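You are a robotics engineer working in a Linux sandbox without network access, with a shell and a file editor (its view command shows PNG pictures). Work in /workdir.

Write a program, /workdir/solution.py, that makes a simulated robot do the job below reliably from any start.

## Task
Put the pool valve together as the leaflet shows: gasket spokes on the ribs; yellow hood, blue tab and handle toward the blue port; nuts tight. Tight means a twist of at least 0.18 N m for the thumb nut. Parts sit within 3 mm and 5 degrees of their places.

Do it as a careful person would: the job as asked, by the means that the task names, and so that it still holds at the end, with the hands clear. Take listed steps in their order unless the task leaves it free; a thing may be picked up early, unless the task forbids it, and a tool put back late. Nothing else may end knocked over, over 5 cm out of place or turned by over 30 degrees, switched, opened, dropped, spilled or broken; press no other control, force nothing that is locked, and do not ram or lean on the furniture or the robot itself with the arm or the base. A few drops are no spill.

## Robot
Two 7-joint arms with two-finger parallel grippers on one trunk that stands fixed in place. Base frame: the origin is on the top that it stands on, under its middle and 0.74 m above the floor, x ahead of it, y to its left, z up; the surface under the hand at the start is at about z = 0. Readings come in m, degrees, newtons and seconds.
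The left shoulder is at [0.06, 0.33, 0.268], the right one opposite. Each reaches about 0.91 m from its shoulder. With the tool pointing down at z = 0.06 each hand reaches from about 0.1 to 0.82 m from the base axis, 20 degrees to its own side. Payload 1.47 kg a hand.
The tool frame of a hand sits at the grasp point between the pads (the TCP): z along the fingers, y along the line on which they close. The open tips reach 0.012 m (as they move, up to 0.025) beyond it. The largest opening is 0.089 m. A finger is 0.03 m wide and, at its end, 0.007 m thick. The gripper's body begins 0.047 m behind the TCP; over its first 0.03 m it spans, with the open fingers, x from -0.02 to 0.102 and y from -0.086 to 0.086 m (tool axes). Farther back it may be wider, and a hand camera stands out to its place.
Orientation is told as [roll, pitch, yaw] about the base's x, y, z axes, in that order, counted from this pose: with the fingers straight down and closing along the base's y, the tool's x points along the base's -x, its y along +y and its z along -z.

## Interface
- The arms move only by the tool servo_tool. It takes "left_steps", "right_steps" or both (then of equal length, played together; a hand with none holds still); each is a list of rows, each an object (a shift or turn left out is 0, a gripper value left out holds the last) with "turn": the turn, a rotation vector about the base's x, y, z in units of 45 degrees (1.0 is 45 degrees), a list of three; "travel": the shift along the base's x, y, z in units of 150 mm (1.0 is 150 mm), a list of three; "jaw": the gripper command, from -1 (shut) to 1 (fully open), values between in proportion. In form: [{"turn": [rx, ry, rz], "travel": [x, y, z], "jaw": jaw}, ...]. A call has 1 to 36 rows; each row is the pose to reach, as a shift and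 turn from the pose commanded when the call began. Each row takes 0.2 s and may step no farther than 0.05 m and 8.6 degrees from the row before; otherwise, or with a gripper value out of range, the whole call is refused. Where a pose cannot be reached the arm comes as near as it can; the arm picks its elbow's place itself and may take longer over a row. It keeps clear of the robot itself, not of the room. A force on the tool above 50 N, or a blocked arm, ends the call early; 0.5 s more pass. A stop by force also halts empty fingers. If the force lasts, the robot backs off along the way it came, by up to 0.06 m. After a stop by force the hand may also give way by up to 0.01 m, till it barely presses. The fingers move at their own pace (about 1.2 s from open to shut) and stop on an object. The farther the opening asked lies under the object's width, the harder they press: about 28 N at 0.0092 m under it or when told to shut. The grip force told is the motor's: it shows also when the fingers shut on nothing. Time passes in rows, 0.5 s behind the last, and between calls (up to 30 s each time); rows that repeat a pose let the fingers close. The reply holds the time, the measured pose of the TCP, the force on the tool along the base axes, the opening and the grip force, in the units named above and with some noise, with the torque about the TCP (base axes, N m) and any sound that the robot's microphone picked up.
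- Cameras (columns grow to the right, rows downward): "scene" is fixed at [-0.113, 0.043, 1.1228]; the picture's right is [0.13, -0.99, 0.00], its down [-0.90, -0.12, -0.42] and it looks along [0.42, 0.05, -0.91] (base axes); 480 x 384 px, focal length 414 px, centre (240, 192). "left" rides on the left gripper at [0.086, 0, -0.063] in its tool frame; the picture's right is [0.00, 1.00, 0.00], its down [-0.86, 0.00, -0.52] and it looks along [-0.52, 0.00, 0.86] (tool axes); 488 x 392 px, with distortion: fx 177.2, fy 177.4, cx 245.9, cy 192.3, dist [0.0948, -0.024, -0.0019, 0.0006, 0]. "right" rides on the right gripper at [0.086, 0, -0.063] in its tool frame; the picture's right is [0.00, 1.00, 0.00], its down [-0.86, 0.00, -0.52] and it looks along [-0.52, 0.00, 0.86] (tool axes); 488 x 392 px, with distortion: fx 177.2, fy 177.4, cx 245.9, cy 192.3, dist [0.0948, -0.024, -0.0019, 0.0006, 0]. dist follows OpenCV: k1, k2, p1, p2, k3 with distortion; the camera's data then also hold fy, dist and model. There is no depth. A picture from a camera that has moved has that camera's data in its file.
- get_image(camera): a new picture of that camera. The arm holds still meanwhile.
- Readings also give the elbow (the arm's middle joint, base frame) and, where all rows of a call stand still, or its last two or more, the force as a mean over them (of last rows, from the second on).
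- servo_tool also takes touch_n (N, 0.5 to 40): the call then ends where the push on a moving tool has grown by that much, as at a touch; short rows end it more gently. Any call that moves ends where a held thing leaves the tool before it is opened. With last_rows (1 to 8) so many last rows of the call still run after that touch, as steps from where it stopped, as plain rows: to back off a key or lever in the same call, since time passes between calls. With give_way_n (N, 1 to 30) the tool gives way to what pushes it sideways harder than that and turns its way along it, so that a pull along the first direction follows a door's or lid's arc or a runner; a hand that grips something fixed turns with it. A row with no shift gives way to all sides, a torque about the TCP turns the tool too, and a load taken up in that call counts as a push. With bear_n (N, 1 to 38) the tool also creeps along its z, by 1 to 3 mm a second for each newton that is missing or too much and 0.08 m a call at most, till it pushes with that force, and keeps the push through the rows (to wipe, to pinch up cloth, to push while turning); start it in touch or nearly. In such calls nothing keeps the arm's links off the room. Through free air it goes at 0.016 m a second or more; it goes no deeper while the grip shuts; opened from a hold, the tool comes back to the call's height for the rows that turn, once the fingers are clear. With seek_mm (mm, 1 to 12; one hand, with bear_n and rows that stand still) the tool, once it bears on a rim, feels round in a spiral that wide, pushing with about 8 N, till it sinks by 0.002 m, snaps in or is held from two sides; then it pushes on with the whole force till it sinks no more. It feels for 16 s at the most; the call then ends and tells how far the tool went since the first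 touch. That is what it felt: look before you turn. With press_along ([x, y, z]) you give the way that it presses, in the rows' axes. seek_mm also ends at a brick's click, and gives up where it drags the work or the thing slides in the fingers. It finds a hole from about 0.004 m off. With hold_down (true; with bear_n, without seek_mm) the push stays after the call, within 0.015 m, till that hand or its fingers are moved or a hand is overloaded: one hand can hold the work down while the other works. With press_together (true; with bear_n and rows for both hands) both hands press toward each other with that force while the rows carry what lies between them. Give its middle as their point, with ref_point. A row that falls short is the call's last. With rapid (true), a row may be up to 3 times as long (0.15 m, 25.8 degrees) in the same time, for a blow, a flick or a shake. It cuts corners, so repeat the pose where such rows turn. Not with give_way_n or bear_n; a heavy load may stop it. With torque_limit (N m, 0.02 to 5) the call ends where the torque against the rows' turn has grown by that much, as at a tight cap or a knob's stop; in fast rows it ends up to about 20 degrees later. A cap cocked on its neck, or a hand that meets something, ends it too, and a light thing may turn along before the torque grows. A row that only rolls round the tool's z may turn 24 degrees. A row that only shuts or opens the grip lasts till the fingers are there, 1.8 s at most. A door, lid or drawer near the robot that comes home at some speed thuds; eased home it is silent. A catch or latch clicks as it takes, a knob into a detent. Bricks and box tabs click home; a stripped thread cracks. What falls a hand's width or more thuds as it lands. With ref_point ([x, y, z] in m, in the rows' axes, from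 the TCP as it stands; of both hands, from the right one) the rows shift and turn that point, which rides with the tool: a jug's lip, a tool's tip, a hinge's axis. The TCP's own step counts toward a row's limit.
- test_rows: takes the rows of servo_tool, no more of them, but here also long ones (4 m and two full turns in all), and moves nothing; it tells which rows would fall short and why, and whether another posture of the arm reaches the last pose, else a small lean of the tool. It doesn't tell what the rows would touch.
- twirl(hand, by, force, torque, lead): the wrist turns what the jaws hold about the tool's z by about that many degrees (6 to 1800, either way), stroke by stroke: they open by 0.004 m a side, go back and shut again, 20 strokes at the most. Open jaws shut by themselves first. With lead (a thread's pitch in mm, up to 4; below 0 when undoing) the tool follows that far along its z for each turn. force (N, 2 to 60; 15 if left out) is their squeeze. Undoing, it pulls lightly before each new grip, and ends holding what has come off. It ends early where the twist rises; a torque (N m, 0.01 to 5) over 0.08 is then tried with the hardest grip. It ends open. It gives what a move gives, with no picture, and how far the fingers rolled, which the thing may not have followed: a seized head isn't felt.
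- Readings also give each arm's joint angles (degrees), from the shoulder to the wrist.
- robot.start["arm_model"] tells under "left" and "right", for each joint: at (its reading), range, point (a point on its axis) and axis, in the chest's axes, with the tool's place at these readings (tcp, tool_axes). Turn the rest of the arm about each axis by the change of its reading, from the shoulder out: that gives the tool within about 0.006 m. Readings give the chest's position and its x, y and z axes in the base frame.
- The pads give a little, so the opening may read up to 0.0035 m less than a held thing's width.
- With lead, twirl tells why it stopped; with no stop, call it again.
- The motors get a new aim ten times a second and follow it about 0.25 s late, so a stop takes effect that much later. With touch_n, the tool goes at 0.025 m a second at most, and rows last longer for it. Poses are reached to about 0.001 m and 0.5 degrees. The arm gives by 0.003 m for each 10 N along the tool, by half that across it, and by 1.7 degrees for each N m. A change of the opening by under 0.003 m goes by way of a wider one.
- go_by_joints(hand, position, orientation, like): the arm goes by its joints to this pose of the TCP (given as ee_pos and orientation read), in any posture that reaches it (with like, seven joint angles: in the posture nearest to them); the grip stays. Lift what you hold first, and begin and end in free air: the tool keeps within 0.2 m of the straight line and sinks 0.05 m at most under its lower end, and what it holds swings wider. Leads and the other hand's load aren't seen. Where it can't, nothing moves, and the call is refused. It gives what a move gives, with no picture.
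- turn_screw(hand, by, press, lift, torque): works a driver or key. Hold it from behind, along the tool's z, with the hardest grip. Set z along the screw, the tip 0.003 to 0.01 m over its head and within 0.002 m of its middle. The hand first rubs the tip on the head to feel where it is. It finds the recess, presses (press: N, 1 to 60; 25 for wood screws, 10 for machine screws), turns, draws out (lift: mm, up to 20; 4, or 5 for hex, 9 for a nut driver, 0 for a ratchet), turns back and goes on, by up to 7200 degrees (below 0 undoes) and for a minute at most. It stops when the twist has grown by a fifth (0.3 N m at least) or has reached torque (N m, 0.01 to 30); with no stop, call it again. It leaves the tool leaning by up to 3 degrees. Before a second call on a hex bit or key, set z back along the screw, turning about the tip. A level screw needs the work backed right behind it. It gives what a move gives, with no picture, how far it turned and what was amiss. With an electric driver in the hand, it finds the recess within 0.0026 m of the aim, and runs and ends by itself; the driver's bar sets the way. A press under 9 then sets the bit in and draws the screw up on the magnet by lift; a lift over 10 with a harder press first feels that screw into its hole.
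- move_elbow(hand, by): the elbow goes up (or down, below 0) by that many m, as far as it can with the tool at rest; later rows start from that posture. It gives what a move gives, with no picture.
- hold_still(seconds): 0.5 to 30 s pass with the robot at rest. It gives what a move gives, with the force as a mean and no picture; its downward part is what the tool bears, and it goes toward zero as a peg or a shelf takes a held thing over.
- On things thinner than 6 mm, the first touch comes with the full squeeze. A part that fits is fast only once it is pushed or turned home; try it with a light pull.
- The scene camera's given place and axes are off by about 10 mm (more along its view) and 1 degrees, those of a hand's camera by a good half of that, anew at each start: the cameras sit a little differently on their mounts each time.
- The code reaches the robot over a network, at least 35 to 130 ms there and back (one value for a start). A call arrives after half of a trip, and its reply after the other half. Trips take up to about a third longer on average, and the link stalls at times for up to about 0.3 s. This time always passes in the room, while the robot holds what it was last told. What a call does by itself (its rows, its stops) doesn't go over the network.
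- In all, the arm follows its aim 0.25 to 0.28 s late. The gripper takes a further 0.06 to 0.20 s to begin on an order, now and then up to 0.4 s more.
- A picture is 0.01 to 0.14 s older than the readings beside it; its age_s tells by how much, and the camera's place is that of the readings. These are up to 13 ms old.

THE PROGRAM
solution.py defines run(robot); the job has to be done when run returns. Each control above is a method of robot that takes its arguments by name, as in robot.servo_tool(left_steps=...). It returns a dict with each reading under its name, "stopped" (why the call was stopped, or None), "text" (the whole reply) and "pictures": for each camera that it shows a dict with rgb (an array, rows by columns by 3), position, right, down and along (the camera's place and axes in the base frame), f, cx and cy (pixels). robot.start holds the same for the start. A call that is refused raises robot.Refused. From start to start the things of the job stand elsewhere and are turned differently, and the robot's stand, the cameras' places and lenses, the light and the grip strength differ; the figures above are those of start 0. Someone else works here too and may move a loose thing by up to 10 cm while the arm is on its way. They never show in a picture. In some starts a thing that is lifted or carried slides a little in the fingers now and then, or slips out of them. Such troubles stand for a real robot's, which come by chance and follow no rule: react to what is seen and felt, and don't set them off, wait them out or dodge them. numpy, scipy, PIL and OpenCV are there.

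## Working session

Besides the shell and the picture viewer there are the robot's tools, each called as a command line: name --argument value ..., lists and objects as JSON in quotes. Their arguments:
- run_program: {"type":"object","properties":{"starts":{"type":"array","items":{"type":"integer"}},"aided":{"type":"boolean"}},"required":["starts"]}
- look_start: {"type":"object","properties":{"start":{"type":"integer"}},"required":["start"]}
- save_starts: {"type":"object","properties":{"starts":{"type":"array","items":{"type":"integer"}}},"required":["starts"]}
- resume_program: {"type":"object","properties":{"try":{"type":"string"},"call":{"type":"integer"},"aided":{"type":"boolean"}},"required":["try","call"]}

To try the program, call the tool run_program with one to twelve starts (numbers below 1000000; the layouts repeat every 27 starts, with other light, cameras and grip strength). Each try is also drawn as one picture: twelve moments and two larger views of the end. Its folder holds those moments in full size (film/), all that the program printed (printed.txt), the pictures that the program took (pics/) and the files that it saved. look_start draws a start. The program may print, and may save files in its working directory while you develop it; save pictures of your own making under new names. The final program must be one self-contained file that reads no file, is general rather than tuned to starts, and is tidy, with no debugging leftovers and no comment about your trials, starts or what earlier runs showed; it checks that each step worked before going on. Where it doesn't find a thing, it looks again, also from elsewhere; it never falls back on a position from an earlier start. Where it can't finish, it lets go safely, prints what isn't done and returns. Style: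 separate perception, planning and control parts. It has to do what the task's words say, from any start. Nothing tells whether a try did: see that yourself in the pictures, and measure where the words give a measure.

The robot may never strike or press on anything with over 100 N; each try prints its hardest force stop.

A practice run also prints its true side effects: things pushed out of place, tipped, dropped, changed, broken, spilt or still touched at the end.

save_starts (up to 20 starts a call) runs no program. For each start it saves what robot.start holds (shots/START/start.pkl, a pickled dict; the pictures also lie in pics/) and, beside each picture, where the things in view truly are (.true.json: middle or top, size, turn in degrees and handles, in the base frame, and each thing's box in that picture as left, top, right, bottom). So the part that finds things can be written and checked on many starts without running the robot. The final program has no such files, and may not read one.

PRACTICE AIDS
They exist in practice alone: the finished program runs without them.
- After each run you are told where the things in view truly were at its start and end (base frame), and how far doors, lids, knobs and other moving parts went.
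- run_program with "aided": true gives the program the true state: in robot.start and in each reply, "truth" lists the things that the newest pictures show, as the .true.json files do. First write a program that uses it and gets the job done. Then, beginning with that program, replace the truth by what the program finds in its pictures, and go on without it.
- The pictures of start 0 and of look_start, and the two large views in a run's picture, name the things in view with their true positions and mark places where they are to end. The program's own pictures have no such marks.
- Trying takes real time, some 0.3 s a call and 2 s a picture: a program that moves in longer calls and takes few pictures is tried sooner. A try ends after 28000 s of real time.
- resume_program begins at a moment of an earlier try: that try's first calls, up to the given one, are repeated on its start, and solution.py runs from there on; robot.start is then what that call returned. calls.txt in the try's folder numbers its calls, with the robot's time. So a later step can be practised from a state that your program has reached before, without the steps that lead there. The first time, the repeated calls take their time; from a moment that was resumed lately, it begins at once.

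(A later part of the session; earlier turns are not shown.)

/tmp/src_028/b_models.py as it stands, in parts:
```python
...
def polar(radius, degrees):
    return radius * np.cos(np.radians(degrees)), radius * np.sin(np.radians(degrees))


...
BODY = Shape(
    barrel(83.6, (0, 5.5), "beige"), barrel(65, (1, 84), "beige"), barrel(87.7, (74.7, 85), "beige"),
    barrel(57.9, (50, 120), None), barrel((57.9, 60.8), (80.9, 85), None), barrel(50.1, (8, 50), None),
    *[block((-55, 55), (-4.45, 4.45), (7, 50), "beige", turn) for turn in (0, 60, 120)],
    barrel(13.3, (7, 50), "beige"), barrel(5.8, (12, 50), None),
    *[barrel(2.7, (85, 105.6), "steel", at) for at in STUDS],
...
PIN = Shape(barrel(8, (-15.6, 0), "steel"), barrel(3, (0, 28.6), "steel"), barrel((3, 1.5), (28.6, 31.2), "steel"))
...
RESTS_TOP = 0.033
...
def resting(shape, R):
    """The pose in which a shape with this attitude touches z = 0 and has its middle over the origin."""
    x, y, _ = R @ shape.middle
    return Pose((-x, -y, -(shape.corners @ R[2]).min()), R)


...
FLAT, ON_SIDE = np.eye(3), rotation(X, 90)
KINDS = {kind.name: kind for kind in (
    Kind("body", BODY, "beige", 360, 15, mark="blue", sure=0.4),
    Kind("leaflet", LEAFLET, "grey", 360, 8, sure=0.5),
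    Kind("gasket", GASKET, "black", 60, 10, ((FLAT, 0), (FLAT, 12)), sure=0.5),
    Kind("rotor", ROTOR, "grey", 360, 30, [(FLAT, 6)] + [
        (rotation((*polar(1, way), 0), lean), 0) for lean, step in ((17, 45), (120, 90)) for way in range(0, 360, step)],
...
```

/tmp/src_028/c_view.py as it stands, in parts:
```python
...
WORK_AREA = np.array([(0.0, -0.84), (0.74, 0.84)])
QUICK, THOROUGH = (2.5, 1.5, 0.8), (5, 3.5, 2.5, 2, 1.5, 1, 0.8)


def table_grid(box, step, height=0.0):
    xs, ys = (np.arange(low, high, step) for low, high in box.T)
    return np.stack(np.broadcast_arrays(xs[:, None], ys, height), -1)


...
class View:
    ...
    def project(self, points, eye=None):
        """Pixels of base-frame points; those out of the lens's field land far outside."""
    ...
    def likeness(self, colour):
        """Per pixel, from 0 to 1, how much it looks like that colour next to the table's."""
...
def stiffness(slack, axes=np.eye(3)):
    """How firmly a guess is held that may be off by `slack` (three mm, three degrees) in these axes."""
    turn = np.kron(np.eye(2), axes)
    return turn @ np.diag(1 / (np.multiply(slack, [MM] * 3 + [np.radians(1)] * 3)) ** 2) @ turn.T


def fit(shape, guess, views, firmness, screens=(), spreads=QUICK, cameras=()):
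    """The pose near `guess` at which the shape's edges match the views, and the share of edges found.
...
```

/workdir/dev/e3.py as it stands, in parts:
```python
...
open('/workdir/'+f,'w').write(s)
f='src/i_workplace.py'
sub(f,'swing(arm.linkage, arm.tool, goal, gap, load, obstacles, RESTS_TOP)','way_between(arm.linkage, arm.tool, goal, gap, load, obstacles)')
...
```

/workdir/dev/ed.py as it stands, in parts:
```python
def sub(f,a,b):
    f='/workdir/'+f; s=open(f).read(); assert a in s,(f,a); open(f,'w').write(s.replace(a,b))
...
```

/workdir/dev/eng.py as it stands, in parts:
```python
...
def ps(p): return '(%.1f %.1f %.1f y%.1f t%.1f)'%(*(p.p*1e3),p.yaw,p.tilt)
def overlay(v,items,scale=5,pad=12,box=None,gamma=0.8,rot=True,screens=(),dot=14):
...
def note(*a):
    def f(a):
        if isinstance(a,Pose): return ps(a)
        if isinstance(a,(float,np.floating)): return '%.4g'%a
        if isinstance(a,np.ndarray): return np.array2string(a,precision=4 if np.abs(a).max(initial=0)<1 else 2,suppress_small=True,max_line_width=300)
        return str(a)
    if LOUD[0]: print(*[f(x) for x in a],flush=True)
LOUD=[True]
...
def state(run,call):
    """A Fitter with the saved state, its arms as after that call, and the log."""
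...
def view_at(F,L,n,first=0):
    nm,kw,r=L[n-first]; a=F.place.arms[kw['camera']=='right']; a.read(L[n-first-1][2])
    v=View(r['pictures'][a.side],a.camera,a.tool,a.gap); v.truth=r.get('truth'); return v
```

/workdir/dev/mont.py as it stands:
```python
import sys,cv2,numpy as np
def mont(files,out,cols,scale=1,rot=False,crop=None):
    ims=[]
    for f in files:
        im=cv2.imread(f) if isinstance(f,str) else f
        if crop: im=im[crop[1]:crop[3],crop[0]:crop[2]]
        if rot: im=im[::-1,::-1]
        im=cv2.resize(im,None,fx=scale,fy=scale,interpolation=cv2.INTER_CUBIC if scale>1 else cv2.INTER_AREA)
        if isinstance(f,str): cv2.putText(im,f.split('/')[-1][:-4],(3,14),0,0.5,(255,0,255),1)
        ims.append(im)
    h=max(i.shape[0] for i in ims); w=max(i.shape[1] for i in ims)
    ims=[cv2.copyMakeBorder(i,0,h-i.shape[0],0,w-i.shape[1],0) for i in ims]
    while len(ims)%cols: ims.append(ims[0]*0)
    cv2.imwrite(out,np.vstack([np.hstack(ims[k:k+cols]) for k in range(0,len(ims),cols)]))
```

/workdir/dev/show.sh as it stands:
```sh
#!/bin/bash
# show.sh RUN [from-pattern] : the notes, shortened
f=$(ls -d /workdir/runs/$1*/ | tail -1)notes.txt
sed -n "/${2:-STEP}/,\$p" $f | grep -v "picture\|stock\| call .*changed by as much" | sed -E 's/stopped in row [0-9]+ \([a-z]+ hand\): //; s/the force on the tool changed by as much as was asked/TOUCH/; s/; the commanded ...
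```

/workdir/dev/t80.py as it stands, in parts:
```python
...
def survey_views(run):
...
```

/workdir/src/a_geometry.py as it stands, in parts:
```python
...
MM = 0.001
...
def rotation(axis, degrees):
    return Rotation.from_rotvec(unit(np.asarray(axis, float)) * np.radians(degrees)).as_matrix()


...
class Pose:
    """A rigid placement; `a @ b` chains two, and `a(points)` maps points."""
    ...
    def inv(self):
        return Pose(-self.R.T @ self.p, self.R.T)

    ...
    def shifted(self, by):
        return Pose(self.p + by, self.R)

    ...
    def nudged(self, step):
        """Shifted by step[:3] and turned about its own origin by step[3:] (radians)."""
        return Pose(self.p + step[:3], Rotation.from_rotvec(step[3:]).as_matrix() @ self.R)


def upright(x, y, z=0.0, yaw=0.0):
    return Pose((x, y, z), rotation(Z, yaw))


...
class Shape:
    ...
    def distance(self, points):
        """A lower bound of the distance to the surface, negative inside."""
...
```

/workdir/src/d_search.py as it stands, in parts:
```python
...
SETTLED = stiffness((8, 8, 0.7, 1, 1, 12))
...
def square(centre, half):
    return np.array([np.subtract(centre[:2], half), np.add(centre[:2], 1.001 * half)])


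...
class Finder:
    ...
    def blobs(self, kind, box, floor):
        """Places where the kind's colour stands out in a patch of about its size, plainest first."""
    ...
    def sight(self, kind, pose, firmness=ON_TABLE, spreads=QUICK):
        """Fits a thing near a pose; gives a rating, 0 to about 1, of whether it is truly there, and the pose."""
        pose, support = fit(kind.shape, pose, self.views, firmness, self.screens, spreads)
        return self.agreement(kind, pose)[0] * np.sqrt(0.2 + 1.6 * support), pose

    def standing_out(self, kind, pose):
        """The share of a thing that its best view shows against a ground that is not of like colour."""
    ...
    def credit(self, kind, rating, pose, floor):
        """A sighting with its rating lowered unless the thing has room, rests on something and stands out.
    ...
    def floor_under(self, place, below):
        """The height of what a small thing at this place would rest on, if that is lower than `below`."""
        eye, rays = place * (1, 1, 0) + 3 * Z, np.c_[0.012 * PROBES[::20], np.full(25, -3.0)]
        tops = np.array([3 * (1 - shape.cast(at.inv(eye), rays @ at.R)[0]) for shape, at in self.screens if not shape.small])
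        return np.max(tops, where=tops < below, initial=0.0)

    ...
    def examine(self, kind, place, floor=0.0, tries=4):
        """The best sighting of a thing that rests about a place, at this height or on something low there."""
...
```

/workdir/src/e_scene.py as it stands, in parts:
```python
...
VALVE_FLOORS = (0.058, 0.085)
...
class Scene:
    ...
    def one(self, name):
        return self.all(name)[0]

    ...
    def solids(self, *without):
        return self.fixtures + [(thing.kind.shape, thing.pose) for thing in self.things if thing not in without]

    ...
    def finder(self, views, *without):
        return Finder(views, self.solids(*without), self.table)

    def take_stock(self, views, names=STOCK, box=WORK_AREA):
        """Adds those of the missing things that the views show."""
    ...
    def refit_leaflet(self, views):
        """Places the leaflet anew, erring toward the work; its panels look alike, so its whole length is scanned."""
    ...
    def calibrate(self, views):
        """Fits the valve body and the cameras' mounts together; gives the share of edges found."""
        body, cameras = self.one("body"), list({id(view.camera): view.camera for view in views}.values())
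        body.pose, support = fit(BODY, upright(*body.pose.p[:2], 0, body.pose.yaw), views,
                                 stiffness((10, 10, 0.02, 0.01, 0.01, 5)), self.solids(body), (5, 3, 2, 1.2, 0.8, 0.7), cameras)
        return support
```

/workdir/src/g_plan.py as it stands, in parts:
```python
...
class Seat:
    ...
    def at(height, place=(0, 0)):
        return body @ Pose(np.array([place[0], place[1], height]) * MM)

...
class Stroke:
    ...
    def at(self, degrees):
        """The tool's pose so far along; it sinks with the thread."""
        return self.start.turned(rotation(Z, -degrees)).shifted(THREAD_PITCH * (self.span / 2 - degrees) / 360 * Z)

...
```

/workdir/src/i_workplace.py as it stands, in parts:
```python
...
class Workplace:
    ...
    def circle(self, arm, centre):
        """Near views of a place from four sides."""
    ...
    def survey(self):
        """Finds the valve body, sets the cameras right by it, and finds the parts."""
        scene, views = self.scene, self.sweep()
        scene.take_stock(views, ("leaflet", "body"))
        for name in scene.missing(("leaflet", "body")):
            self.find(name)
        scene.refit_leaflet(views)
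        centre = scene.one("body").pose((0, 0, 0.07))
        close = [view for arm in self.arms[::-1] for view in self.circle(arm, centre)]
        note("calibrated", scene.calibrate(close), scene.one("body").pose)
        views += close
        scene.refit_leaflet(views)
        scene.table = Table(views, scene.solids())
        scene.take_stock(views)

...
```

View /workdir/o.png

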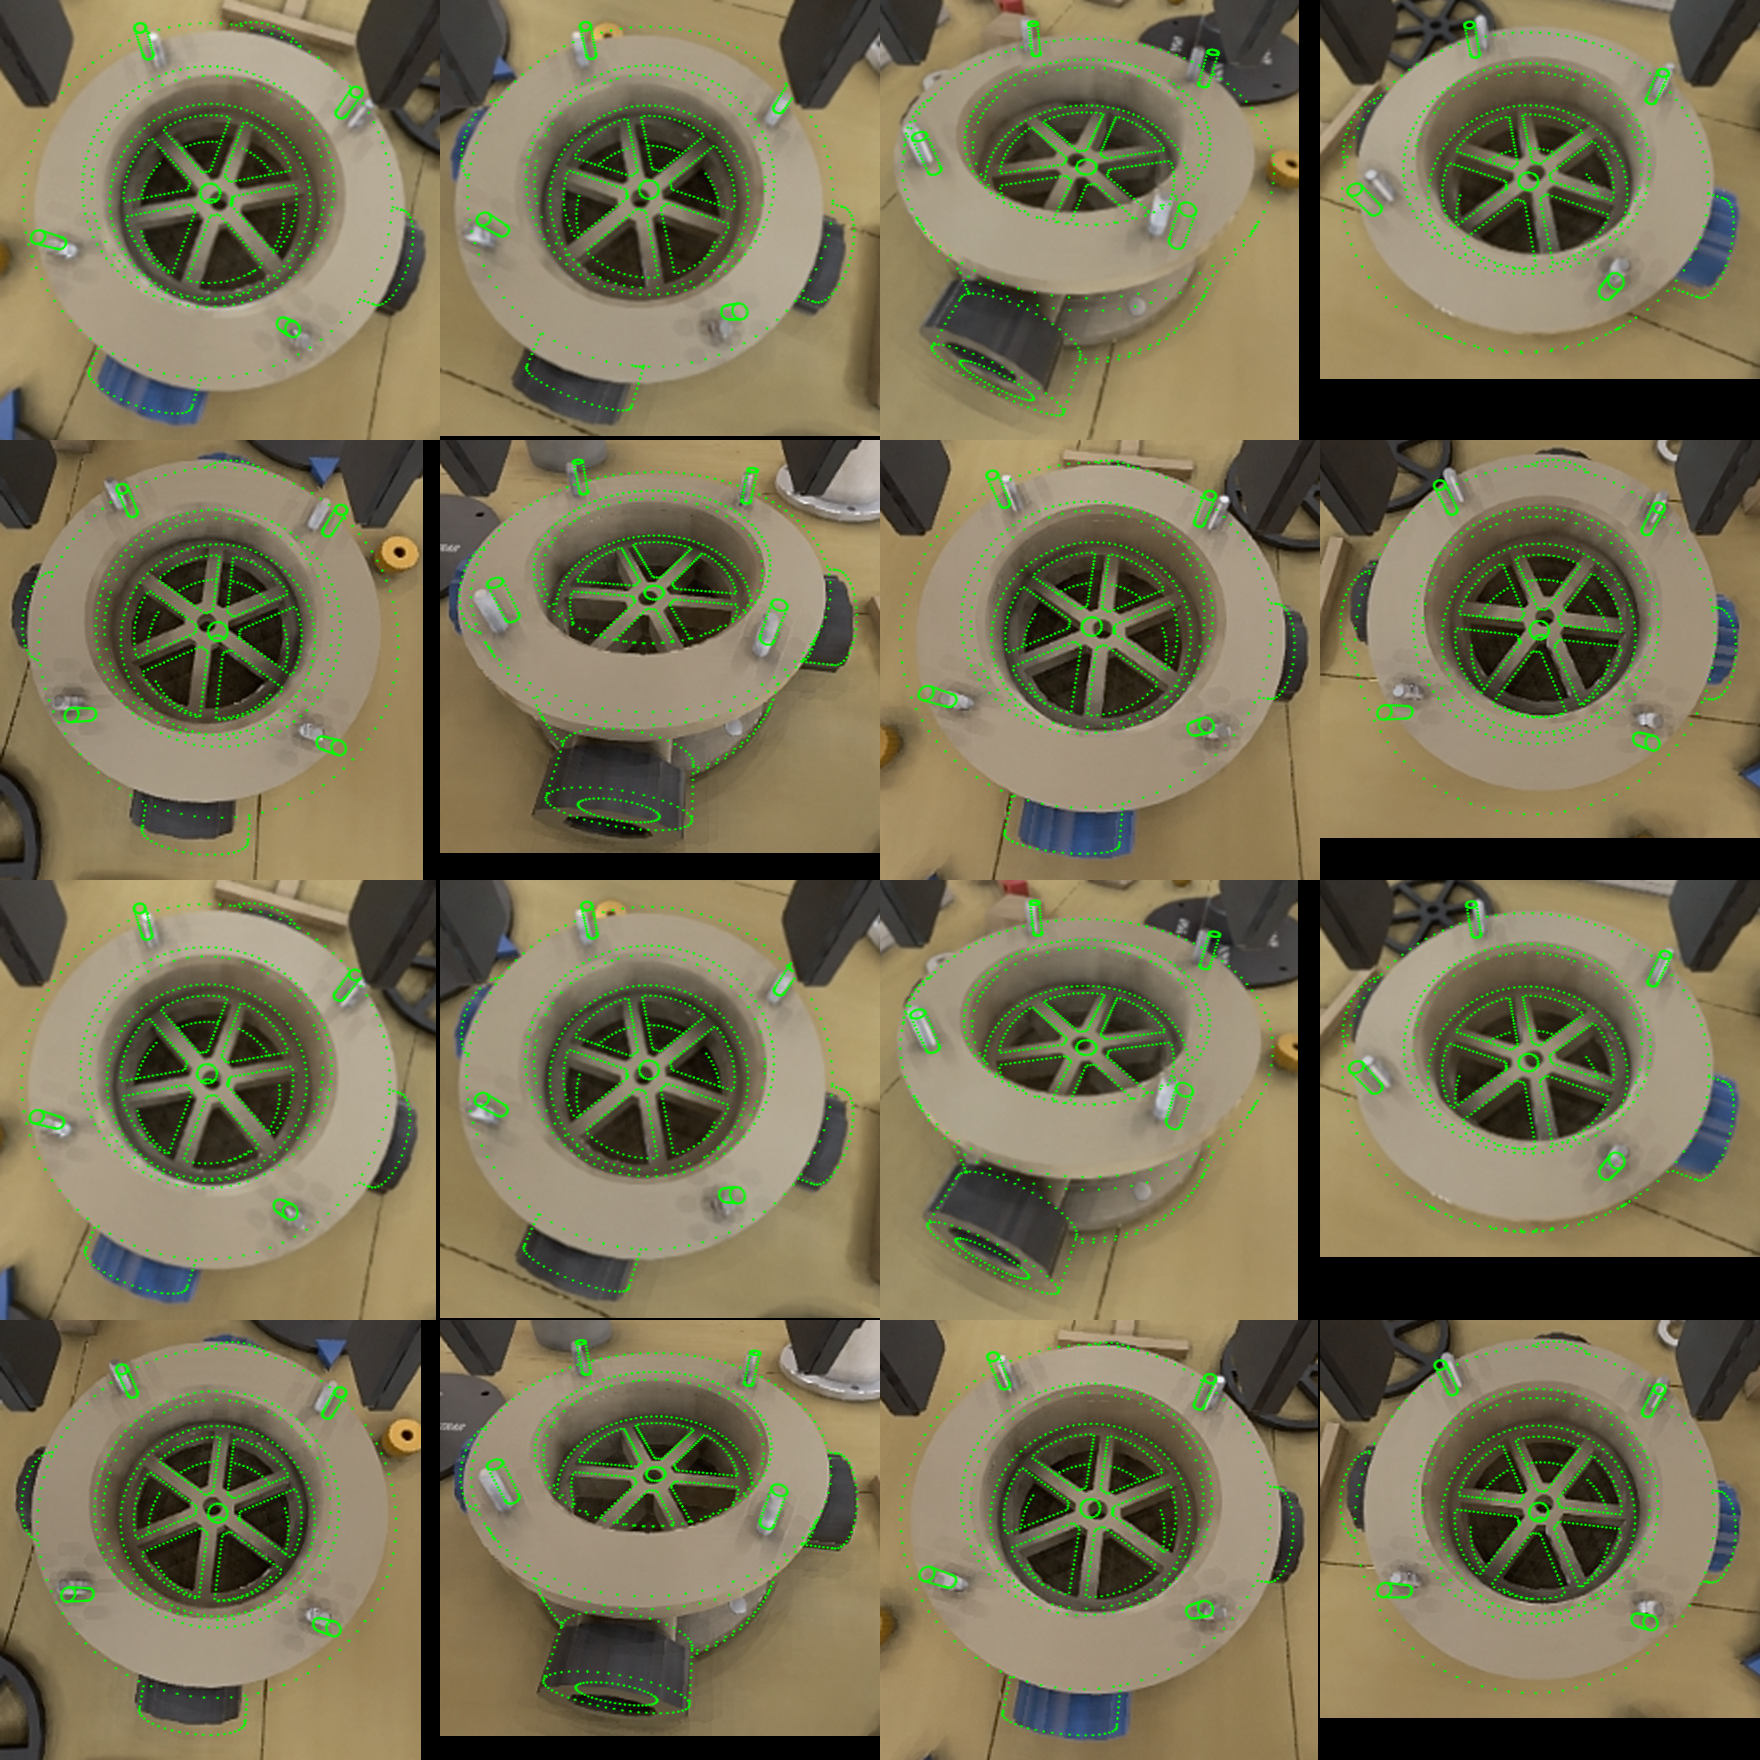

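```bash
cd /workdir/dev; cat > t81.py <<'EOF'
from t80 import *
LOUD[0]=False
rng=np.random.default_rng(0)
FLATF=stiffness((10, 10, 0.02, 0.01, 0.01, 5))
def A(sc,views,g,cams):
    return fit(BODY,g,views,FLATF,sc.solids(sc.one('body')),(5,3,2,1.2,.8,.7),cams)
def B(sc,views,g,cams):
    return fit(BODY,g,views,FLATF,sc.solids(sc.one('body')),(14,10,8,6,5,4,3,3,2,2,1.2,1.2,.8,.7),cams)
def C(sc,views,g,cams):
    scr=sc.solids(sc.one('body'))
    g=max((fit(BODY,g.shifted(s),views,FLATF,scr,(5,4,3,2)) for s in table_grid(square((0,0),0.007),0.007).reshape(-1,3)),key=itemgetter(1))[0]
    return fit(BODY,g,views,FLATF,scr,(5,3,3,2,2,1.2,.8,.7),cams)
for run in sys.argv[1:]:
    F,views,close,S=survey_views(run); sc=F.scene; sc.take_stock(views,('leaflet','body')); sc.refit_leaflet(views)
    b=sc.one('body'); g0=upright(*b.pose.p[:2],0,b.pose.yaw); cams=[a.camera for a in F.arms]; m0=[c.mount for c in cams]
    true=[Pose(p,R) for n,p,R,_ in S['things'] if n=='body'][0]; true=upright(*np.round(true.p[:2],2),0,-90)
    print(run,'guess',ps(g0),'true',ps(true))
    for k,g in enumerate([g0]+[upright(*(true.p[:2]+polar(r,rng.uniform(0,360))),0,-90+rng.normal()*y) for r,y in ((0.007,2),(0.012,3))]):
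        out=[]
        for f in (A,B,C):
            for c,m in zip(cams,m0): c.mount=m
            t=time.time(); p,s=f(sc,close,g,cams); out.append('%s %.2f %4.1fmm %4.1fdeg %2.0fs'%(f.__name__,s,np.linalg.norm(p.p-true.p)*1e3,p.yaw+90,time.time()-t))
        print('  ',k,' | '.join(out),flush=True)
EOF
export OPENBLAS_NUM_THREADS=1; (timeout 550 python3 t81.py 029_start100 029_start102 029_start80 029_start83 > /tmp/a.txt 2>&1 &) ; timeout 550 python3 t81.py 029_start85 029_start86 029_start91 029_start92 > /tmp/b.txt 2>&1; sleep 5; cat /tmp/a.txt /tmp/b.txt
```

```text
029_start100 guess (283.0 152.6 0.0 y-89.6 t0.0) true (290.0 150.0 0.0 y-90.0 t0.0)
   0 A 0.18  4.6mm  0.9deg  1s | B 0.53  0.1mm -0.0deg  2s | C 0.53  0.1mm -0.0deg  6s
   1 A 0.20  3.1mm -1.5deg  1s | B 0.53  0.1mm -0.0deg  2s | C 0.53  0.1mm -0.0deg  6s
   2 A 0.16 10.3mm -0.3deg  1s | B 0.53  0.1mm -0.0deg  2s | C 0.53  0.1mm -0.0deg  6s
029_start102 guess (292.8 152.5 0.0 y-90.5 t0.0) true (290.0 150.0 0.0 y-90.0 t0.0)
   0 A 0.38  0.0mm -0.1deg  1s | B 0.38  0.0mm -0.1deg  2s | C 0.38  0.0mm -0.1deg  6s
   1 A 0.14  2.7mm -0.9deg  1s | B 0.38  0.0mm -0.1deg  2s | C 0.38  0.0mm -0.1deg  6s
   2 A 0.13 10.5mm  1.1deg  1s | B 0.38  0.0mm -0.1deg  2s | C 0.38  0.0mm -0.1deg  6s
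029_start80 guess (340.1 102.6 0.0 y-89.9 t0.0) true (340.0 100.0 0.0 y-90.0 t0.0)
   0 A 0.50  0.0mm  0.5deg  1s | B 0.51  0.0mm  0.5deg  2s | C 0.51  0.0mm  0.5deg  6s
   1 A 0.17  3.6mm -3.0deg  1s | B 0.51  0.0mm  0.5deg  2s | C 0.51  0.0mm  0.5deg  6s
   2 A 0.13  9.6mm -0.5deg  1s | B 0.51  0.0mm  0.5deg  2s | C 0.51  0.0mm  0.5deg  6s
029_start83 guess (286.0 -1.6 0.0 y-89.8 t0.0) true (290.0 0.0 0.0 y-90.0 t0.0)
   0 A 0.45  0.1mm  0.2deg  1s | B 0.45  0.1mm  0.2deg  2s | C 0.45  0.1mm  0.2deg  6s
   1 A 0.16  3.1mm -1.6deg  1s | B 0.45  0.1mm  0.2deg  2s | C 0.45  0.1mm  0.1deg  6s
   2 A 0.14 10.4mm -1.4deg  1s | B 0.45  0.1mm  0.1deg  2s | C 0.45  0.1mm  0.2deg  6s
029_start85 guess (290.0 250.8 0.0 y-89.6 t0.0) true (290.0 250.0 0.0 y-90.0 t0.0)
   0 A 0.48  0.2mm  0.5deg  1s | B 0.48  0.2mm  0.5deg  2s | C 0.48  0.2mm  0.5deg  6s
   1 A 0.21  2.0mm -2.2deg  1s | B 0.48  0.2mm  0.5deg  2s | C 0.48  0.2mm  0.5deg  6s
   2 A 0.15 10.3mm -1.0deg  1s | B 0.48  0.2mm  0.5deg  2s | C 0.48  0.2mm  0.5deg  6s
029_start86 guess (238.2 198.0 0.0 y-89.7 t0.0) true (240.0 200.0 0.0 y-90.0 t0.0)
   0 A 0.47  0.1mm  0.1deg  1s | B 0.47  0.1mm  0.1deg  2s | C 0.47  0.1mm  0.1deg  6s
   1 A 0.17  3.0mm -1.1deg  1s | B 0.47  0.1mm  0.1deg  2s | C 0.47  0.1mm  0.1deg  6s
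   2 A 0.14 10.0mm  1.0deg  1s | B 0.47  0.1mm  0.1deg  2s | C 0.47  0.1mm  0.1deg  6s
029_start91 guess (291.5 -53.5 0.0 y-89.8 t0.0) true (290.0 -50.0 0.0 y-90.0 t0.0)
   0 A 0.45  0.1mm -0.4deg  1s | B 0.45  0.1mm -0.4deg  2s | C 0.45  0.1mm -0.4deg  6s
   1 A 0.16  3.1mm -2.4deg  1s | B 0.45  0.1mm -0.4deg  2s | C 0.45  0.1mm -0.4deg  6s
   2 A 0.12  9.8mm  0.8deg  1s | B 0.45  0.1mm -0.4deg  2s | C 0.45  0.1mm -0.4deg  6s
029_start92 guess (288.1 -250.4 0.0 y-89.7 t0.0) true (290.0 -250.0 0.0 y-90.0 t0.0)
   0 A 0.43  0.0mm  0.4deg  1s | B 0.43  0.0mm  0.4deg  2s | C 0.43  0.0mm  0.4deg  6s
   1 A 0.15  2.5mm -1.0deg  1s | B 0.43  0.0mm  0.4deg  2s | C 0.43  0.0mm  0.4deg  6s
   2 A 0.15 10.3mm  0.0deg  1s | B 0.43  0.0mm  0.4deg  2s | C 0.43  0.0mm  0.4deg  6s
```

```bash
cd /workdir; cat > /tmp/e1.py <<'EOF'
import sys; sys.path.append('/workdir/dev')
from ed import *
sub('src/c_view.py','''QUICK, THOROUGH = (2.5, 1.5, 0.8), (5, 3.5, 2.5, 2, 1.5, 1, 0.8)''','''QUICK, THOROUGH = (2.5, 1.5, 0.8), (5, 3.5, 2.5, 2, 1.5, 1, 0.8)
FROM_AFAR = (18, 14, 12, 10, 8, 6, 5, 4, 3, 3, 2, 2, 1.2, 1.2, 0.8, 0.7)''')
sub('src/e_scene.py','''self.solids(body), (5, 3, 2, 1.2, 0.8, 0.7), cameras)''','''self.solids(body), FROM_AFAR, cameras)''')
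sub('src/i_workplace.py','''        centre = scene.one("body").pose((0, 0, 0.07))
        close = [view for arm in self.arms[::-1] for view in self.circle(arm, centre)]
        note("calibrated", scene.calibrate(close), scene.one("body").pose)
        views += close
''','''        for _ in range(3):
            centre = scene.one("body").pose((0, 0, 0.07))
            close = [view for arm in self.arms[::-1] for view in self.circle(arm, centre)]
            support = scene.calibrate(close)
            note("calibrated", support, scene.one("body").pose)
            if support > 0.28:
                break
        views += close
''')
EOF
python3 /tmp/e1.py; cd dev; cat > t82.py <<'EOF'
from t80 import *
LOUD[0]=False
rng=np.random.default_rng(0)
for run in sys.argv[1:]:
    F,views,close,S=survey_views(run); sc=F.scene; sc.take_stock(views,('leaflet','body')); sc.refit_leaflet(views)
    b=sc.one('body'); g0=upright(*b.pose.p[:2],0,b.pose.yaw); cams=[a.camera for a in F.arms]; m0=[c.mount for c in cams]
    true=[Pose(p,R) for n,p,R,_ in S['things'] if n=='body'][0]; true=upright(*np.round(true.p[:2],2),0,-90); out=[]
    for k,g in enumerate([g0]+[upright(*(true.p[:2]+polar(r,rng.uniform(0,360))),0,-90+rng.choice([-1,1])*y) for r,y in ((0.012,4),(0.02,7),(0.005,2))]):
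        for c,m in zip(cams,m0): c.mount=m.nudged(np.r_[rng.normal(size=3)*0.003,rng.normal(size=3)*0.015]) if k==3 else m
        b.pose=g; s=sc.calibrate(close); out.append('%.2f %4.1fmm %4.1fdeg'%(s,np.linalg.norm(b.pose.p-true.p)*1e3,b.pose.yaw+90))
    print(run,'%.1f'%(1e3*np.linalg.norm(g0.p-true.p)),' | '.join(out),flush=True)
EOF
export OPENBLAS_NUM_THREADS=1; R=($(ls ../runs | grep "^02[5789]_")); echo ${#R[@]}; (timeout 570 python3 t82.py ${R[@]:0:20} > /tmp/a.txt 2>&1 &) ; timeout 570 python3 t82.py ${R[@]:20} > /tmp/b.txt 2>&1; sleep 3; cat /tmp/a.txt /tmp/b.txt
```

```text
22
Traceback (most recent call last):
  File "/workdir/dev/t82.py", line 5, in <module>
    F,views,close,S=survey_views(run); sc=F.scene; sc.take_stock(views,('leaflet','body')); sc.refit_leaflet(views)
                    ~~~~~~~~~~~~^^^^^
  File "/workdir/dev/t80.py", line 9, in survey_views
    first={a.side:View(R.start['pictures'][a.side],a.camera,a.tool,a.gap) for a in W.arms}
                       ~~~~~~~~~~~~~~~~~~~^^^^^^^^
KeyError: 'left'
029_start91 3.8 0.45  0.1mm -0.4deg | 0.45  0.1mm -0.4deg | 0.45  0.1mm -0.4deg | 0.45  0.1mm -0.3deg
029_start92 2.0 0.43  0.0mm  0.4deg | 0.43  0.0mm  0.4deg | 0.43  0.0mm  0.4deg | 0.43  0.0mm  0.6deg
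```

```bash
cd /workdir; cat dev/x_faults.py; W=200 dev/show.sh 029_start91 "STEP 10" "settled\|travel\|before\|loose" | head -90
```

```text
# ---- practice: provoke awkward states by the program's own actions ----
_carry_on, _square = Fitter.carry_on, Fitter.square_up
def _rng(F):
    if not hasattr(F, '_rng'): F._rng = np.random.default_rng(int(abs(F.robot.start['left_ee_pos'][0]) * 1e4))
    return F._rng
def _carry(F, arm, seat):
    thing, done = arm.held, vars(F).setdefault('_done', set())
    index = F.seats.index(seat)
    if index in (6, 10) and index not in done and thing.kind is seat.kind:
        F.lift(arm, seat)
        centre, rng, pl = F.seats[4].pose.p * (1, 1, 0), _rng(F), F.place.planner(arm, thing)
        goals = []
        for _ in range(300):
            R = rotation(Z, rng.uniform(0, 360)) @ (ON_SIDE if index == 10 else rotation(Z, rng.uniform(0, 360)).T @ rotation(X, 0))
            if index == 6: R = rotation(rotation(Z, rng.uniform(0, 360)) @ X, 42) @ R
            R = R @ rotation(Z, rng.uniform(0, 360))
            goal = resting(thing.kind.shape, R).shifted(centre + (*polar(rng.uniform(0.043, 0.06), rng.uniform(0, 360)), 0.102))
            if clearances(goal(thing.kind.shape.corners)[None], 0.0, pl.obstacles)[0] > 0.001: goals.append(goal)
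        costs = pl.costs([g @ arm.grip.tool for g in goals], arm.grip.opening, HOVER * Z)
        if np.isfinite(costs.min()):
            done.add(index)
            goal = goals[int(np.flatnonzero(costs < costs.min() + 1)[0])]
            note('FAULT drop', thing.kind.name, goal)
            F.place.travel(arm, goal.shifted(0.07 * Z) @ arm.grip.tool)
            arm.move(goal @ arm.grip.tool, touch_n=3); arm.let_go(); F.withdraw(arm, 0.2)
            thing.astray = True
            raise Setback('let go on purpose')
    _carry_on(F, arm, seat)
Fitter.carry_on = _carry
def _square_up(F, rotor):
    if not hasattr(F, '_turned'):
        F._turned = True; grips = on_stem_flat()
        cost, arm, grip = min(((c + np.linalg.norm(rotor.middle - a.tool.p), a, g) for a in F.arms for c, g in zip(F.place.planner(a, rotor).pick_costs(rotor, grips), grips)), key=by_score)
        square = rotor.pose @ grip.tool; turn = _rng(F).choice([-65, -45, -25, 20, 42, 55])
        F.straddle(arm, rotor, square, grip.opening); arm.set_fingers(0.0); arm.move(square.turned(rotation(Z, turn)), torque_limit=0.8)
        note('FAULT turned', turn, arm.tool, arm.gap, arm.torque, arm.stopped); arm.set_fingers(grip.opening); F.withdraw(arm, 0.195); arm.look()
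    _square(F, rotor)
Fitter.square_up = _square_up
 682.8 STEP 10 pin after call 374 
 682.8 choose pin (414.6 -382.9 18.0 y84.0 t87.9) to_seat 9.014 right (390.1 -380.3 39.3 y-6.0 t159.9) | err [1.3 -0.7 0.3] true y-94 t90
 695.8 track pin 0.6252 (413.4 -382.0 17.9 y83.7 t90.4) 2 | err [0.1 0.2 -0.2] true y-94 t90
 702.5 at grip [-0.115 -0.6948 -0.0025] 
 703.7 clasp pin 0.0151 0.016 [-0.16 0.27 2.02] 
 705.3 FAULT drop pin (232.6 -57.0 110.0 y75.6 t90.0) | err [-180.8 324.1 92. ] true y-94 t90
 716.0 SETBACK let go on purpose 
 723.7 find pin [0.2409 -0.0588 0.1088] 0.05679 (247.3 -51.1 100.6 y0.7 t90.1) | err [18.4 27.1 -0.4] true y73 t90
 737.6 find pin [0.29 -0.0501 -0. ] 0 
 747.9 find pin [0.2 -0.05 0. ] 0 
 759.0 find pin [0.45 -0.05 0. ] 0 
 768.4 find pin [0.2 -0.277 0. ] 0 
 781.6 find pin [0.2 0.177 0. ] 0 
 793.8 find pin [0.45 -0.277 0. ] 0 
 806.9 find pin [0.45 0.177 0. ] 0 
 822.8 find pin [0.2 -0.504 0. ] 0 
 833.3 find pin [0.2 0.404 0. ] 0 
 845.2 find pin [0.45 -0.504 0. ] 0 
 857.1 find pin [0.45 0.404 0. ] 0 
 869.6 find pin [0.2989 -0.0501 0.0528] 0.02972 (244.4 -49.9 99.8 y2.5 t90.2) | err [15.8 28.3 -1.2] true y73 t90
 869.6 Traceback (most recent call last):
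 File "solution.py", line 2231, in run
 fitter.assemble()
 ~~~~~~~~~~~~~~~^^
 File "solution.py", line 2204, in assemble
 self.advance(seat)
 ~~~~~~~~~~~~^^^^^^
 File "solution.py", line 2353, in _advance_saving
 _advance(F, seat)
 ~~~~~~~~^^^^^^^^^
 File "solution.py", line 2178, in advance
 self.recover()
 ~~~~~~~~~~~~^^
 File "solution.py", line 2163, in recover
 self.place.find(thing.kind.name, [thing.middle])
 ~~~~~~~~~~~~~~~^^^^^^^^^^^^^^^^^^^^^^^^^^^^^^^^^
 File "solution.py", line 1829, in find
 raise Unfinished(f"the {name} is nowhere to be seen")
<run_path>.Unfinished: the pin is nowhere to be seen
 
 875.1 END real 1210 cpu 65.58 
```

```bash
cd /workdir/dev; export OPENBLAS_NUM_THREADS=1; R=($(ls ../runs | grep "^02[89]_\|^02[46]_")); echo ${#R[@]}; (timeout 500 python3 t82.py ${R[@]:24} > /tmp/a.txt 2>&1 &) ; grep -n "picture" ../runs/029_start91/notes.txt | awk '$2>716' | awk '{print $2,$4,$5}' | head -8;  grep -n "picture" ../runs/029_start91/notes.txt | tail -3; ls ../runs/029_start91/state*
cat > t83.py <<'EOF'
from eng import *
F,L=state(sys.argv[1],int(sys.argv[2])); sc=F.scene
ims=[]
for n in map(int,sys.argv[3:]):
    v=view_at(F,L,n); t=[t for t in v.truth if 'pin' in t['name']]
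    print(n,t and (t[0]['centre'],t[0]['yaw'],t[0]['tilt']))
    c=v.project(sc.one('body').pose((0,0,0.09))).astype(int); box=[max(c[0]-85,0),max(c[1]-85,0),c[0]+85,c[1]+85]
    ims.append(overlay(v,[],scale=600,box=box,rot=False))
    ims.append(cv2.cvtColor(cv2.resize((255*v.likeness('shiny')[box[1]:box[3],box[0]:box[2]]).astype(np.uint8),ims[-1].shape[1::-1]),cv2.COLOR_GRAY2BGR))
mont(ims,'/workdir/o.png',4 if len(ims)>4 else 2,0.75)
EOF
```

```text
25
718.7 393 right
723.7 396 right
732.4 399 right
737.6 402 right
742.5 405 right
747.9 408 right
754.0 411 right
759.0 414 right
442: 857.1   picture 471 left 
446: 863.9   picture 475 right 
448: 869.6   picture 480 right 
../runs/029_start91/state_117.pkl
../runs/029_start91/state_150.pkl
../runs/029_start91/state_174.pkl
../runs/029_start91/state_226.pkl
../runs/029_start91/state_279.pkl
../runs/029_start91/state_298.pkl
../runs/029_start91/state_317.pkl
../runs/029_start91/state_374.pkl
../runs/029_start91/state_41.pkl
../runs/029_start91/state_66.pkl
../runs/029_start91/state_91.pkl
```

```bash
cd /workdir/dev; export OPENBLAS_NUM_THREADS=1; python3 t83.py 029_start91 374 393 396 399 402 475 480; (timeout 400 python3 t82.py $(ls ../runs | grep "^028_") $(ls ../runs | grep "^029_") > /tmp/b.txt 2>&1 &)
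```

```text
393 ([0.229, -0.086, 0.101], 73.0, 90)
396 ([0.229, -0.086, 0.101], 73.0, 90)
399 ([0.229, -0.086, 0.101], 73.0, 90)
402 ([0.229, -0.086, 0.101], 73.0, 90)
475 ([0.229, -0.086, 0.101], 73.0, 90)
480 ([0.229, -0.086, 0.101], 73.0, 90)
```

View /workdir/o.png

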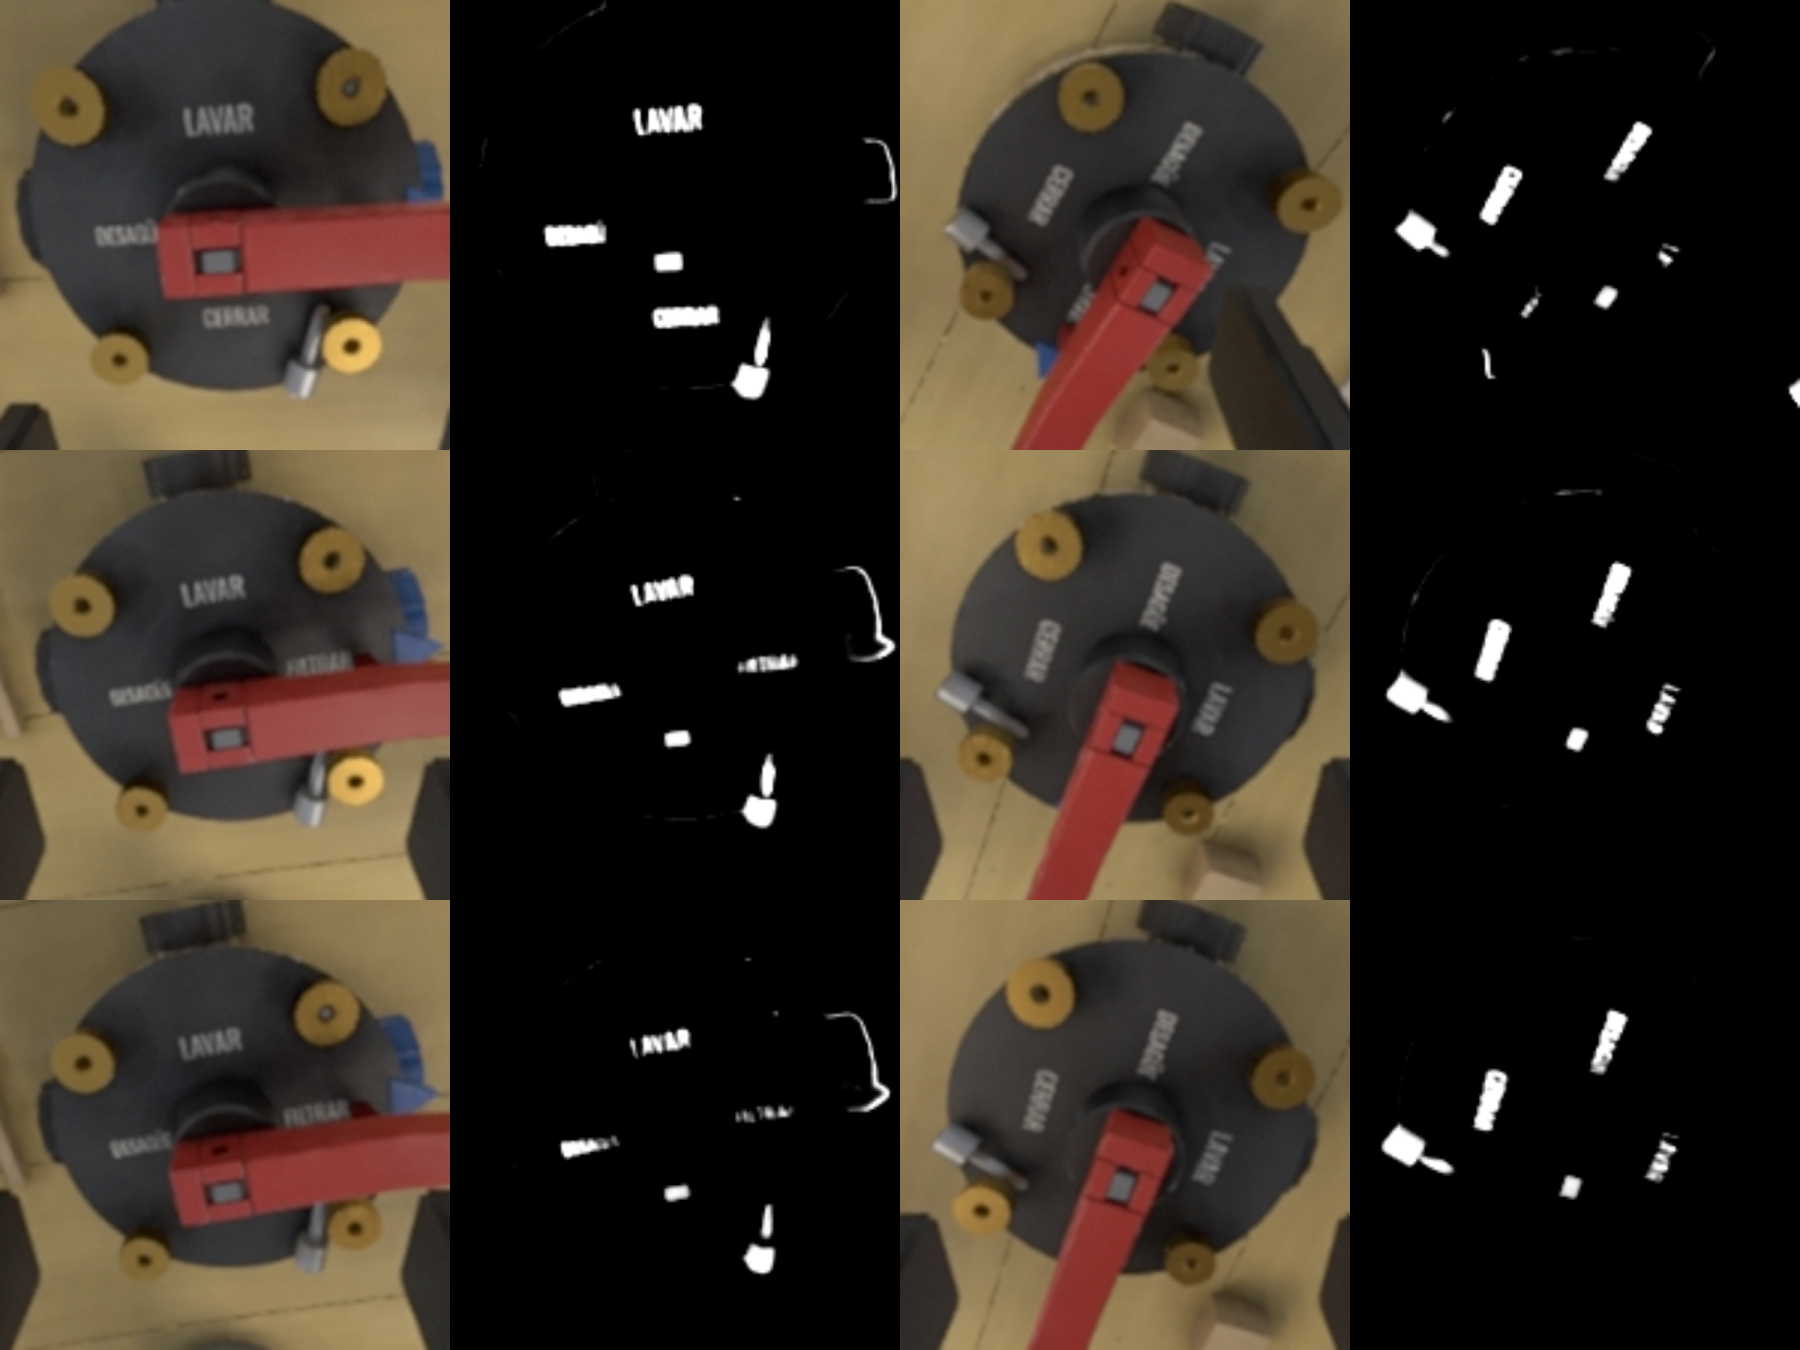

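```bash
cd /workdir/dev; export OPENBLAS_NUM_THREADS=1; cat > t84.py <<'EOF'
from eng import *
F,L=state('029_start91',374); sc=F.scene; sc.things.remove(sc.one('pin')); kind=KINDS['pin']
for pair in ((393,396),(399,402),(475,480)):
    V=[view_at(F,L,n) for n in pair]; f=sc.finder(V); box=square(sc.one('body').pose.p,0.1)
    for floor in VALVE_FLOORS:
        B=f.blobs(kind,box,floor); print(pair,floor,[tuple((b[:2]*1e3).round()) for b in B])
        for b in B[:6]:
            r,p=f.examine(kind,b,floor); print('   ',b*1e3,'floor',f.floor_under(b,floor+RESTS_TOP),'%.2f'%r,ps(p))
    for yaw in (73,):
        p=resting(PIN,rotation(Z,yaw+90)@ON_SIDE).shifted((0.229,-0.086,0.093))
        for q in (p,resting(PIN,rotation(Z,yaw-90)@ON_SIDE).shifted((0.229,-0.086,0.093))):
            r,q=f.sight(kind,q,SETTLED); print('true',r,ps(q),f.credit(kind,r,q,0.093)[0],f.standing_out(kind,q),[(s.distance(at.inv(q(PIN.inner)))<-1.5*MM).mean() for s,at in f.screens])
EOF
python3 t84.py
```

```text
(393, 396) 0.058 [(np.float64(270.0), np.float64(50.0)), (np.float64(390.0), np.float64(-34.0)), (np.float64(390.0), np.float64(-66.0)), (np.float64(314.0), np.float64(-150.0)), (np.float64(190.0), np.float64(-90.0))]
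    [270.05  49.93   0.  ] floor 0.06705898 0.31 (286.0 43.8 74.0 y-80.9 t92.2)
    [390.05 -34.07   0.  ] floor 0.06868851 0.16 (380.4 -38.9 75.2 y-159.8 t90.0)
    [390.05 -66.07   0.  ] floor 0.068698704 0.17 (385.9 -59.8 76.0 y162.7 t90.1)
    [ 314.05 -150.07    0.  ] floor 0.065024436 0.11 (310.4 -139.9 73.1 y117.0 t90.1)
    [190.05 -90.07   0.  ] floor 0.0 0.00 (215.0 -75.8 18.0 y-138.9 t90.0)
(393, 396) 0.085 [(np.float64(214.0), np.float64(-82.0)), (np.float64(246.0), np.float64(-50.0)), (np.float64(290.0), np.float64(-2.0)), (np.float64(334.0), np.float64(-50.0)), (np.float64(286.0), np.float64(-150.0)), (np.float64(286.0), np.float64(-102.0))]
    [214.05 -82.07   0.  ] floor 0.09296894 0.37 (207.8 -78.7 100.5 y-109.9 t90.9)
    [246.05 -50.07   0.  ] floor 0.09296554 0.37 (247.3 -51.1 100.6 y0.7 t90.1)
    [290.05  -2.07   0.  ] floor 0.09295982 0.32 (287.5 -5.7 100.0 y-2.4 t88.2)
    [334.05 -50.07   0.  ] floor 0.09296411 0.00 (334.0 -50.1 0.0 y0.0 t0.0)
    [ 286.05 -150.07    0.  ] floor 0.09497398 0.08 (290.9 -146.5 103.8 y-136.7 t89.4)
    [ 286.05 -102.07    0.  ] floor 0.09297001 0.00 (286.0 -102.1 0.0 y0.0 t0.0)
true 0.03873906222575905 (227.4 -93.4 101.3 y171.4 t91.2) 0.0 1.0 [np.float64(0.0), np.float64(0.0), np.float64(0.0), np.float64(0.0), np.float64(0.0), np.float64(0.0), np.float64(0.0), np.float64(0.0), np.float64(0.0), np.float64(0.0), np.float64(0.0), np.float64(0.20666666666666667), np.float64(0.0), np.float64(0.0), np.float64(0.0)]
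true 0.03913216192838858 (232.5 -78.9 102.2 y-13.2 t90.7) 0.03913216192838858 1.0 [np.float64(0.0), np.float64(0.0), np.float64(0.0), np.float64(0.0), np.float64(0.0), np.float64(0.0), np.float64(0.0), np.float64(0.0), np.float64(0.0), np.float64(0.0), np.float64(0.0), np.float64(0.05333333333333334), np.float64(0.0), np.float64(0.0), np.float64(0.0)]
(399, 402) 0.058 [(np.float64(282.0), np.float64(50.0)), (np.float64(390.0), np.float64(-34.0)), (np.float64(390.0), np.float64(-66.0)), (np.float64(322.0), np.float64(-150.0)), (np.float64(202.0), np.float64(-110.0))]
    [282.05  49.93   0.  ] floor 0.06941146 0.17 (293.2 45.4 78.2 y-76.3 t90.4)
    [390.05 -34.07   0.  ] floor 0.06868851 0.13 (388.9 -35.0 76.8 y140.7 t90.7)
    [390.05 -66.07   0.  ] floor 0.068698704 0.15 (383.7 -59.3 76.7 y160.5 t89.1)
    [ 322.05 -150.07    0.  ] floor 0.057151258 0.20 (318.4 -142.5 65.1 y-42.5 t89.9)
    [ 202.05 -110.07    0.  ] floor 0.0 0.14 (194.4 -121.2 15.9 y169.6 t87.2)
(399, 402) 0.085 [(np.float64(246.0), np.float64(-46.0)), (np.float64(214.0), np.float64(-86.0)), (np.float64(290.0), np.float64(-2.0)), (np.float64(334.0), np.float64(-50.0)), (np.float64(302.0), np.float64(-150.0)), (np.float64(290.0), np.float64(-98.0))]
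    [246.05 -46.07   0.  ] floor 0.09296501 0.32 (245.7 -50.3 99.9 y6.2 t90.0)
    [214.05 -86.07   0.  ] floor 0.09296948 0.54 (221.2 -84.0 99.0 y65.8 t89.8)
    [290.05  -2.07   0.  ] floor 0.09295982 0.32 (291.8 -6.4 98.8 y-3.0 t97.3)
    [334.05 -50.07   0.  ] floor 0.09296411 0.20 (335.4 -47.4 100.8 y-154.7 t90.2)
    [ 302.05 -150.07    0.  ] floor 0.09497309 0.12 (294.9 -141.7 113.8 y93.1 t89.2)
    [290.05 -98.07   0.  ] floor 0.092969656 0.00 (290.0 -98.1 0.0 y0.0 t0.0)
true 0.059391540083961365 (226.5 -94.2 100.8 y159.3 t89.2) 0.0 1.0 [np.float64(0.0), np.float64(0.0), np.float64(0.0), np.float64(0.0), np.float64(0.0), np.float64(0.0), np.float64(0.0), np.float64(0.0), np.float64(0.0), np.float64(0.0), np.float64(0.0), np.float64(0.10666666666666667), np.float64(0.0), np.float64(0.0), np.float64(0.0)]
true 0.04248180858463651 (231.9 -79.1 100.7 y-15.7 t88.7) 0.04248180858463651 1.0 [np.float64(0.0), np.float64(0.0), np.float64(0.0), np.float64(0.0), np.float64(0.0), np.float64(0.0), np.float64(0.0), np.float64(0.0), np.float64(0.0), np.float64(0.0), np.float64(0.0), np.float64(0.013333333333333334), np.float64(0.0), np.float64(0.0), np.float64(0.0)]
(475, 480) 0.058 [(np.float64(290.0), np.float64(50.0)), (np.float64(390.0), np.float64(-30.0)), (np.float64(390.0), np.float64(-66.0)), (np.float64(322.0), np.float64(-150.0)), (np.float64(190.0), np.float64(-106.0))]
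    [290.05  49.93   0.  ] floor 0.069410205 0.17 (294.9 47.5 76.8 y-97.5 t89.7)
    [390.05 -30.07   0.  ] floor 0.067385316 0.15 (389.6 -34.7 75.8 y138.7 t90.2)
    [390.05 -66.07   0.  ] floor 0.068698704 0.16 (386.4 -52.8 77.2 y19.7 t90.0)
    [ 322.05 -150.07    0.  ] floor 0.057151258 0.07 (309.9 -134.8 65.4 y67.5 t89.8)
    [ 190.05 -106.07    0.  ] floor 0.0 0.35 (189.3 -128.2 18.7 y147.6 t90.1)
(475, 480) 0.085 [(np.float64(210.0), np.float64(-86.0)), (np.float64(246.0), np.float64(-46.0)), (np.float64(290.0), np.float64(2.0)), (np.float64(334.0), np.float64(-50.0)), (np.float64(302.0), np.float64(-150.0)), (np.float64(290.0), np.float64(-98.0))]
    [210.05 -86.07   0.  ] floor 0.09296912 0.38 (206.8 -78.8 100.5 y-105.8 t88.9)
    [246.05 -46.07   0.  ] floor 0.09296501 0.34 (244.4 -49.9 99.8 y2.5 t90.2)
    [290.05   1.93   0.  ] floor 0.09295964 0.26 (289.2 -5.8 100.1 y2.1 t90.6)
    [334.05 -50.07   0.  ] floor 0.09296411 0.14 (342.3 -54.7 101.1 y56.6 t89.6)
    [ 302.05 -150.07    0.  ] floor 0.09497309 0.12 (298.1 -144.1 102.7 y93.4 t90.2)
    [290.05 -98.07   0.  ] floor 0.092969656 0.00 (290.0 -98.1 0.0 y0.0 t0.0)
true 0.0445682754976323 (226.7 -92.8 101.8 y161.3 t89.6) 0.0 1.0 [np.float64(0.0), np.float64(0.0), np.float64(0.0), np.float64(0.0), np.float64(0.0), np.float64(0.0), np.float64(0.0), np.float64(0.0), np.float64(0.0), np.float64(0.0), np.float64(0.0), np.float64(0.15333333333333332), np.float64(0.0), np.float64(0.0), np.float64(0.0)]
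true 0.041447323277428914 (231.6 -80.1 99.8 y-15.9 t90.2) 0.041447323277428914 1.0 [np.float64(0.0), np.float64(0.0), np.float64(0.0), np.float64(0.0), np.float64(0.0), np.float64(0.0), np.float64(0.0), np.float64(0.0), np.float64(0.0), np.float64(0.0), np.float64(0.0), np.float64(0.006666666666666667), np.float64(0.0), np.float64(0.0), np.float64(0.0)]
```

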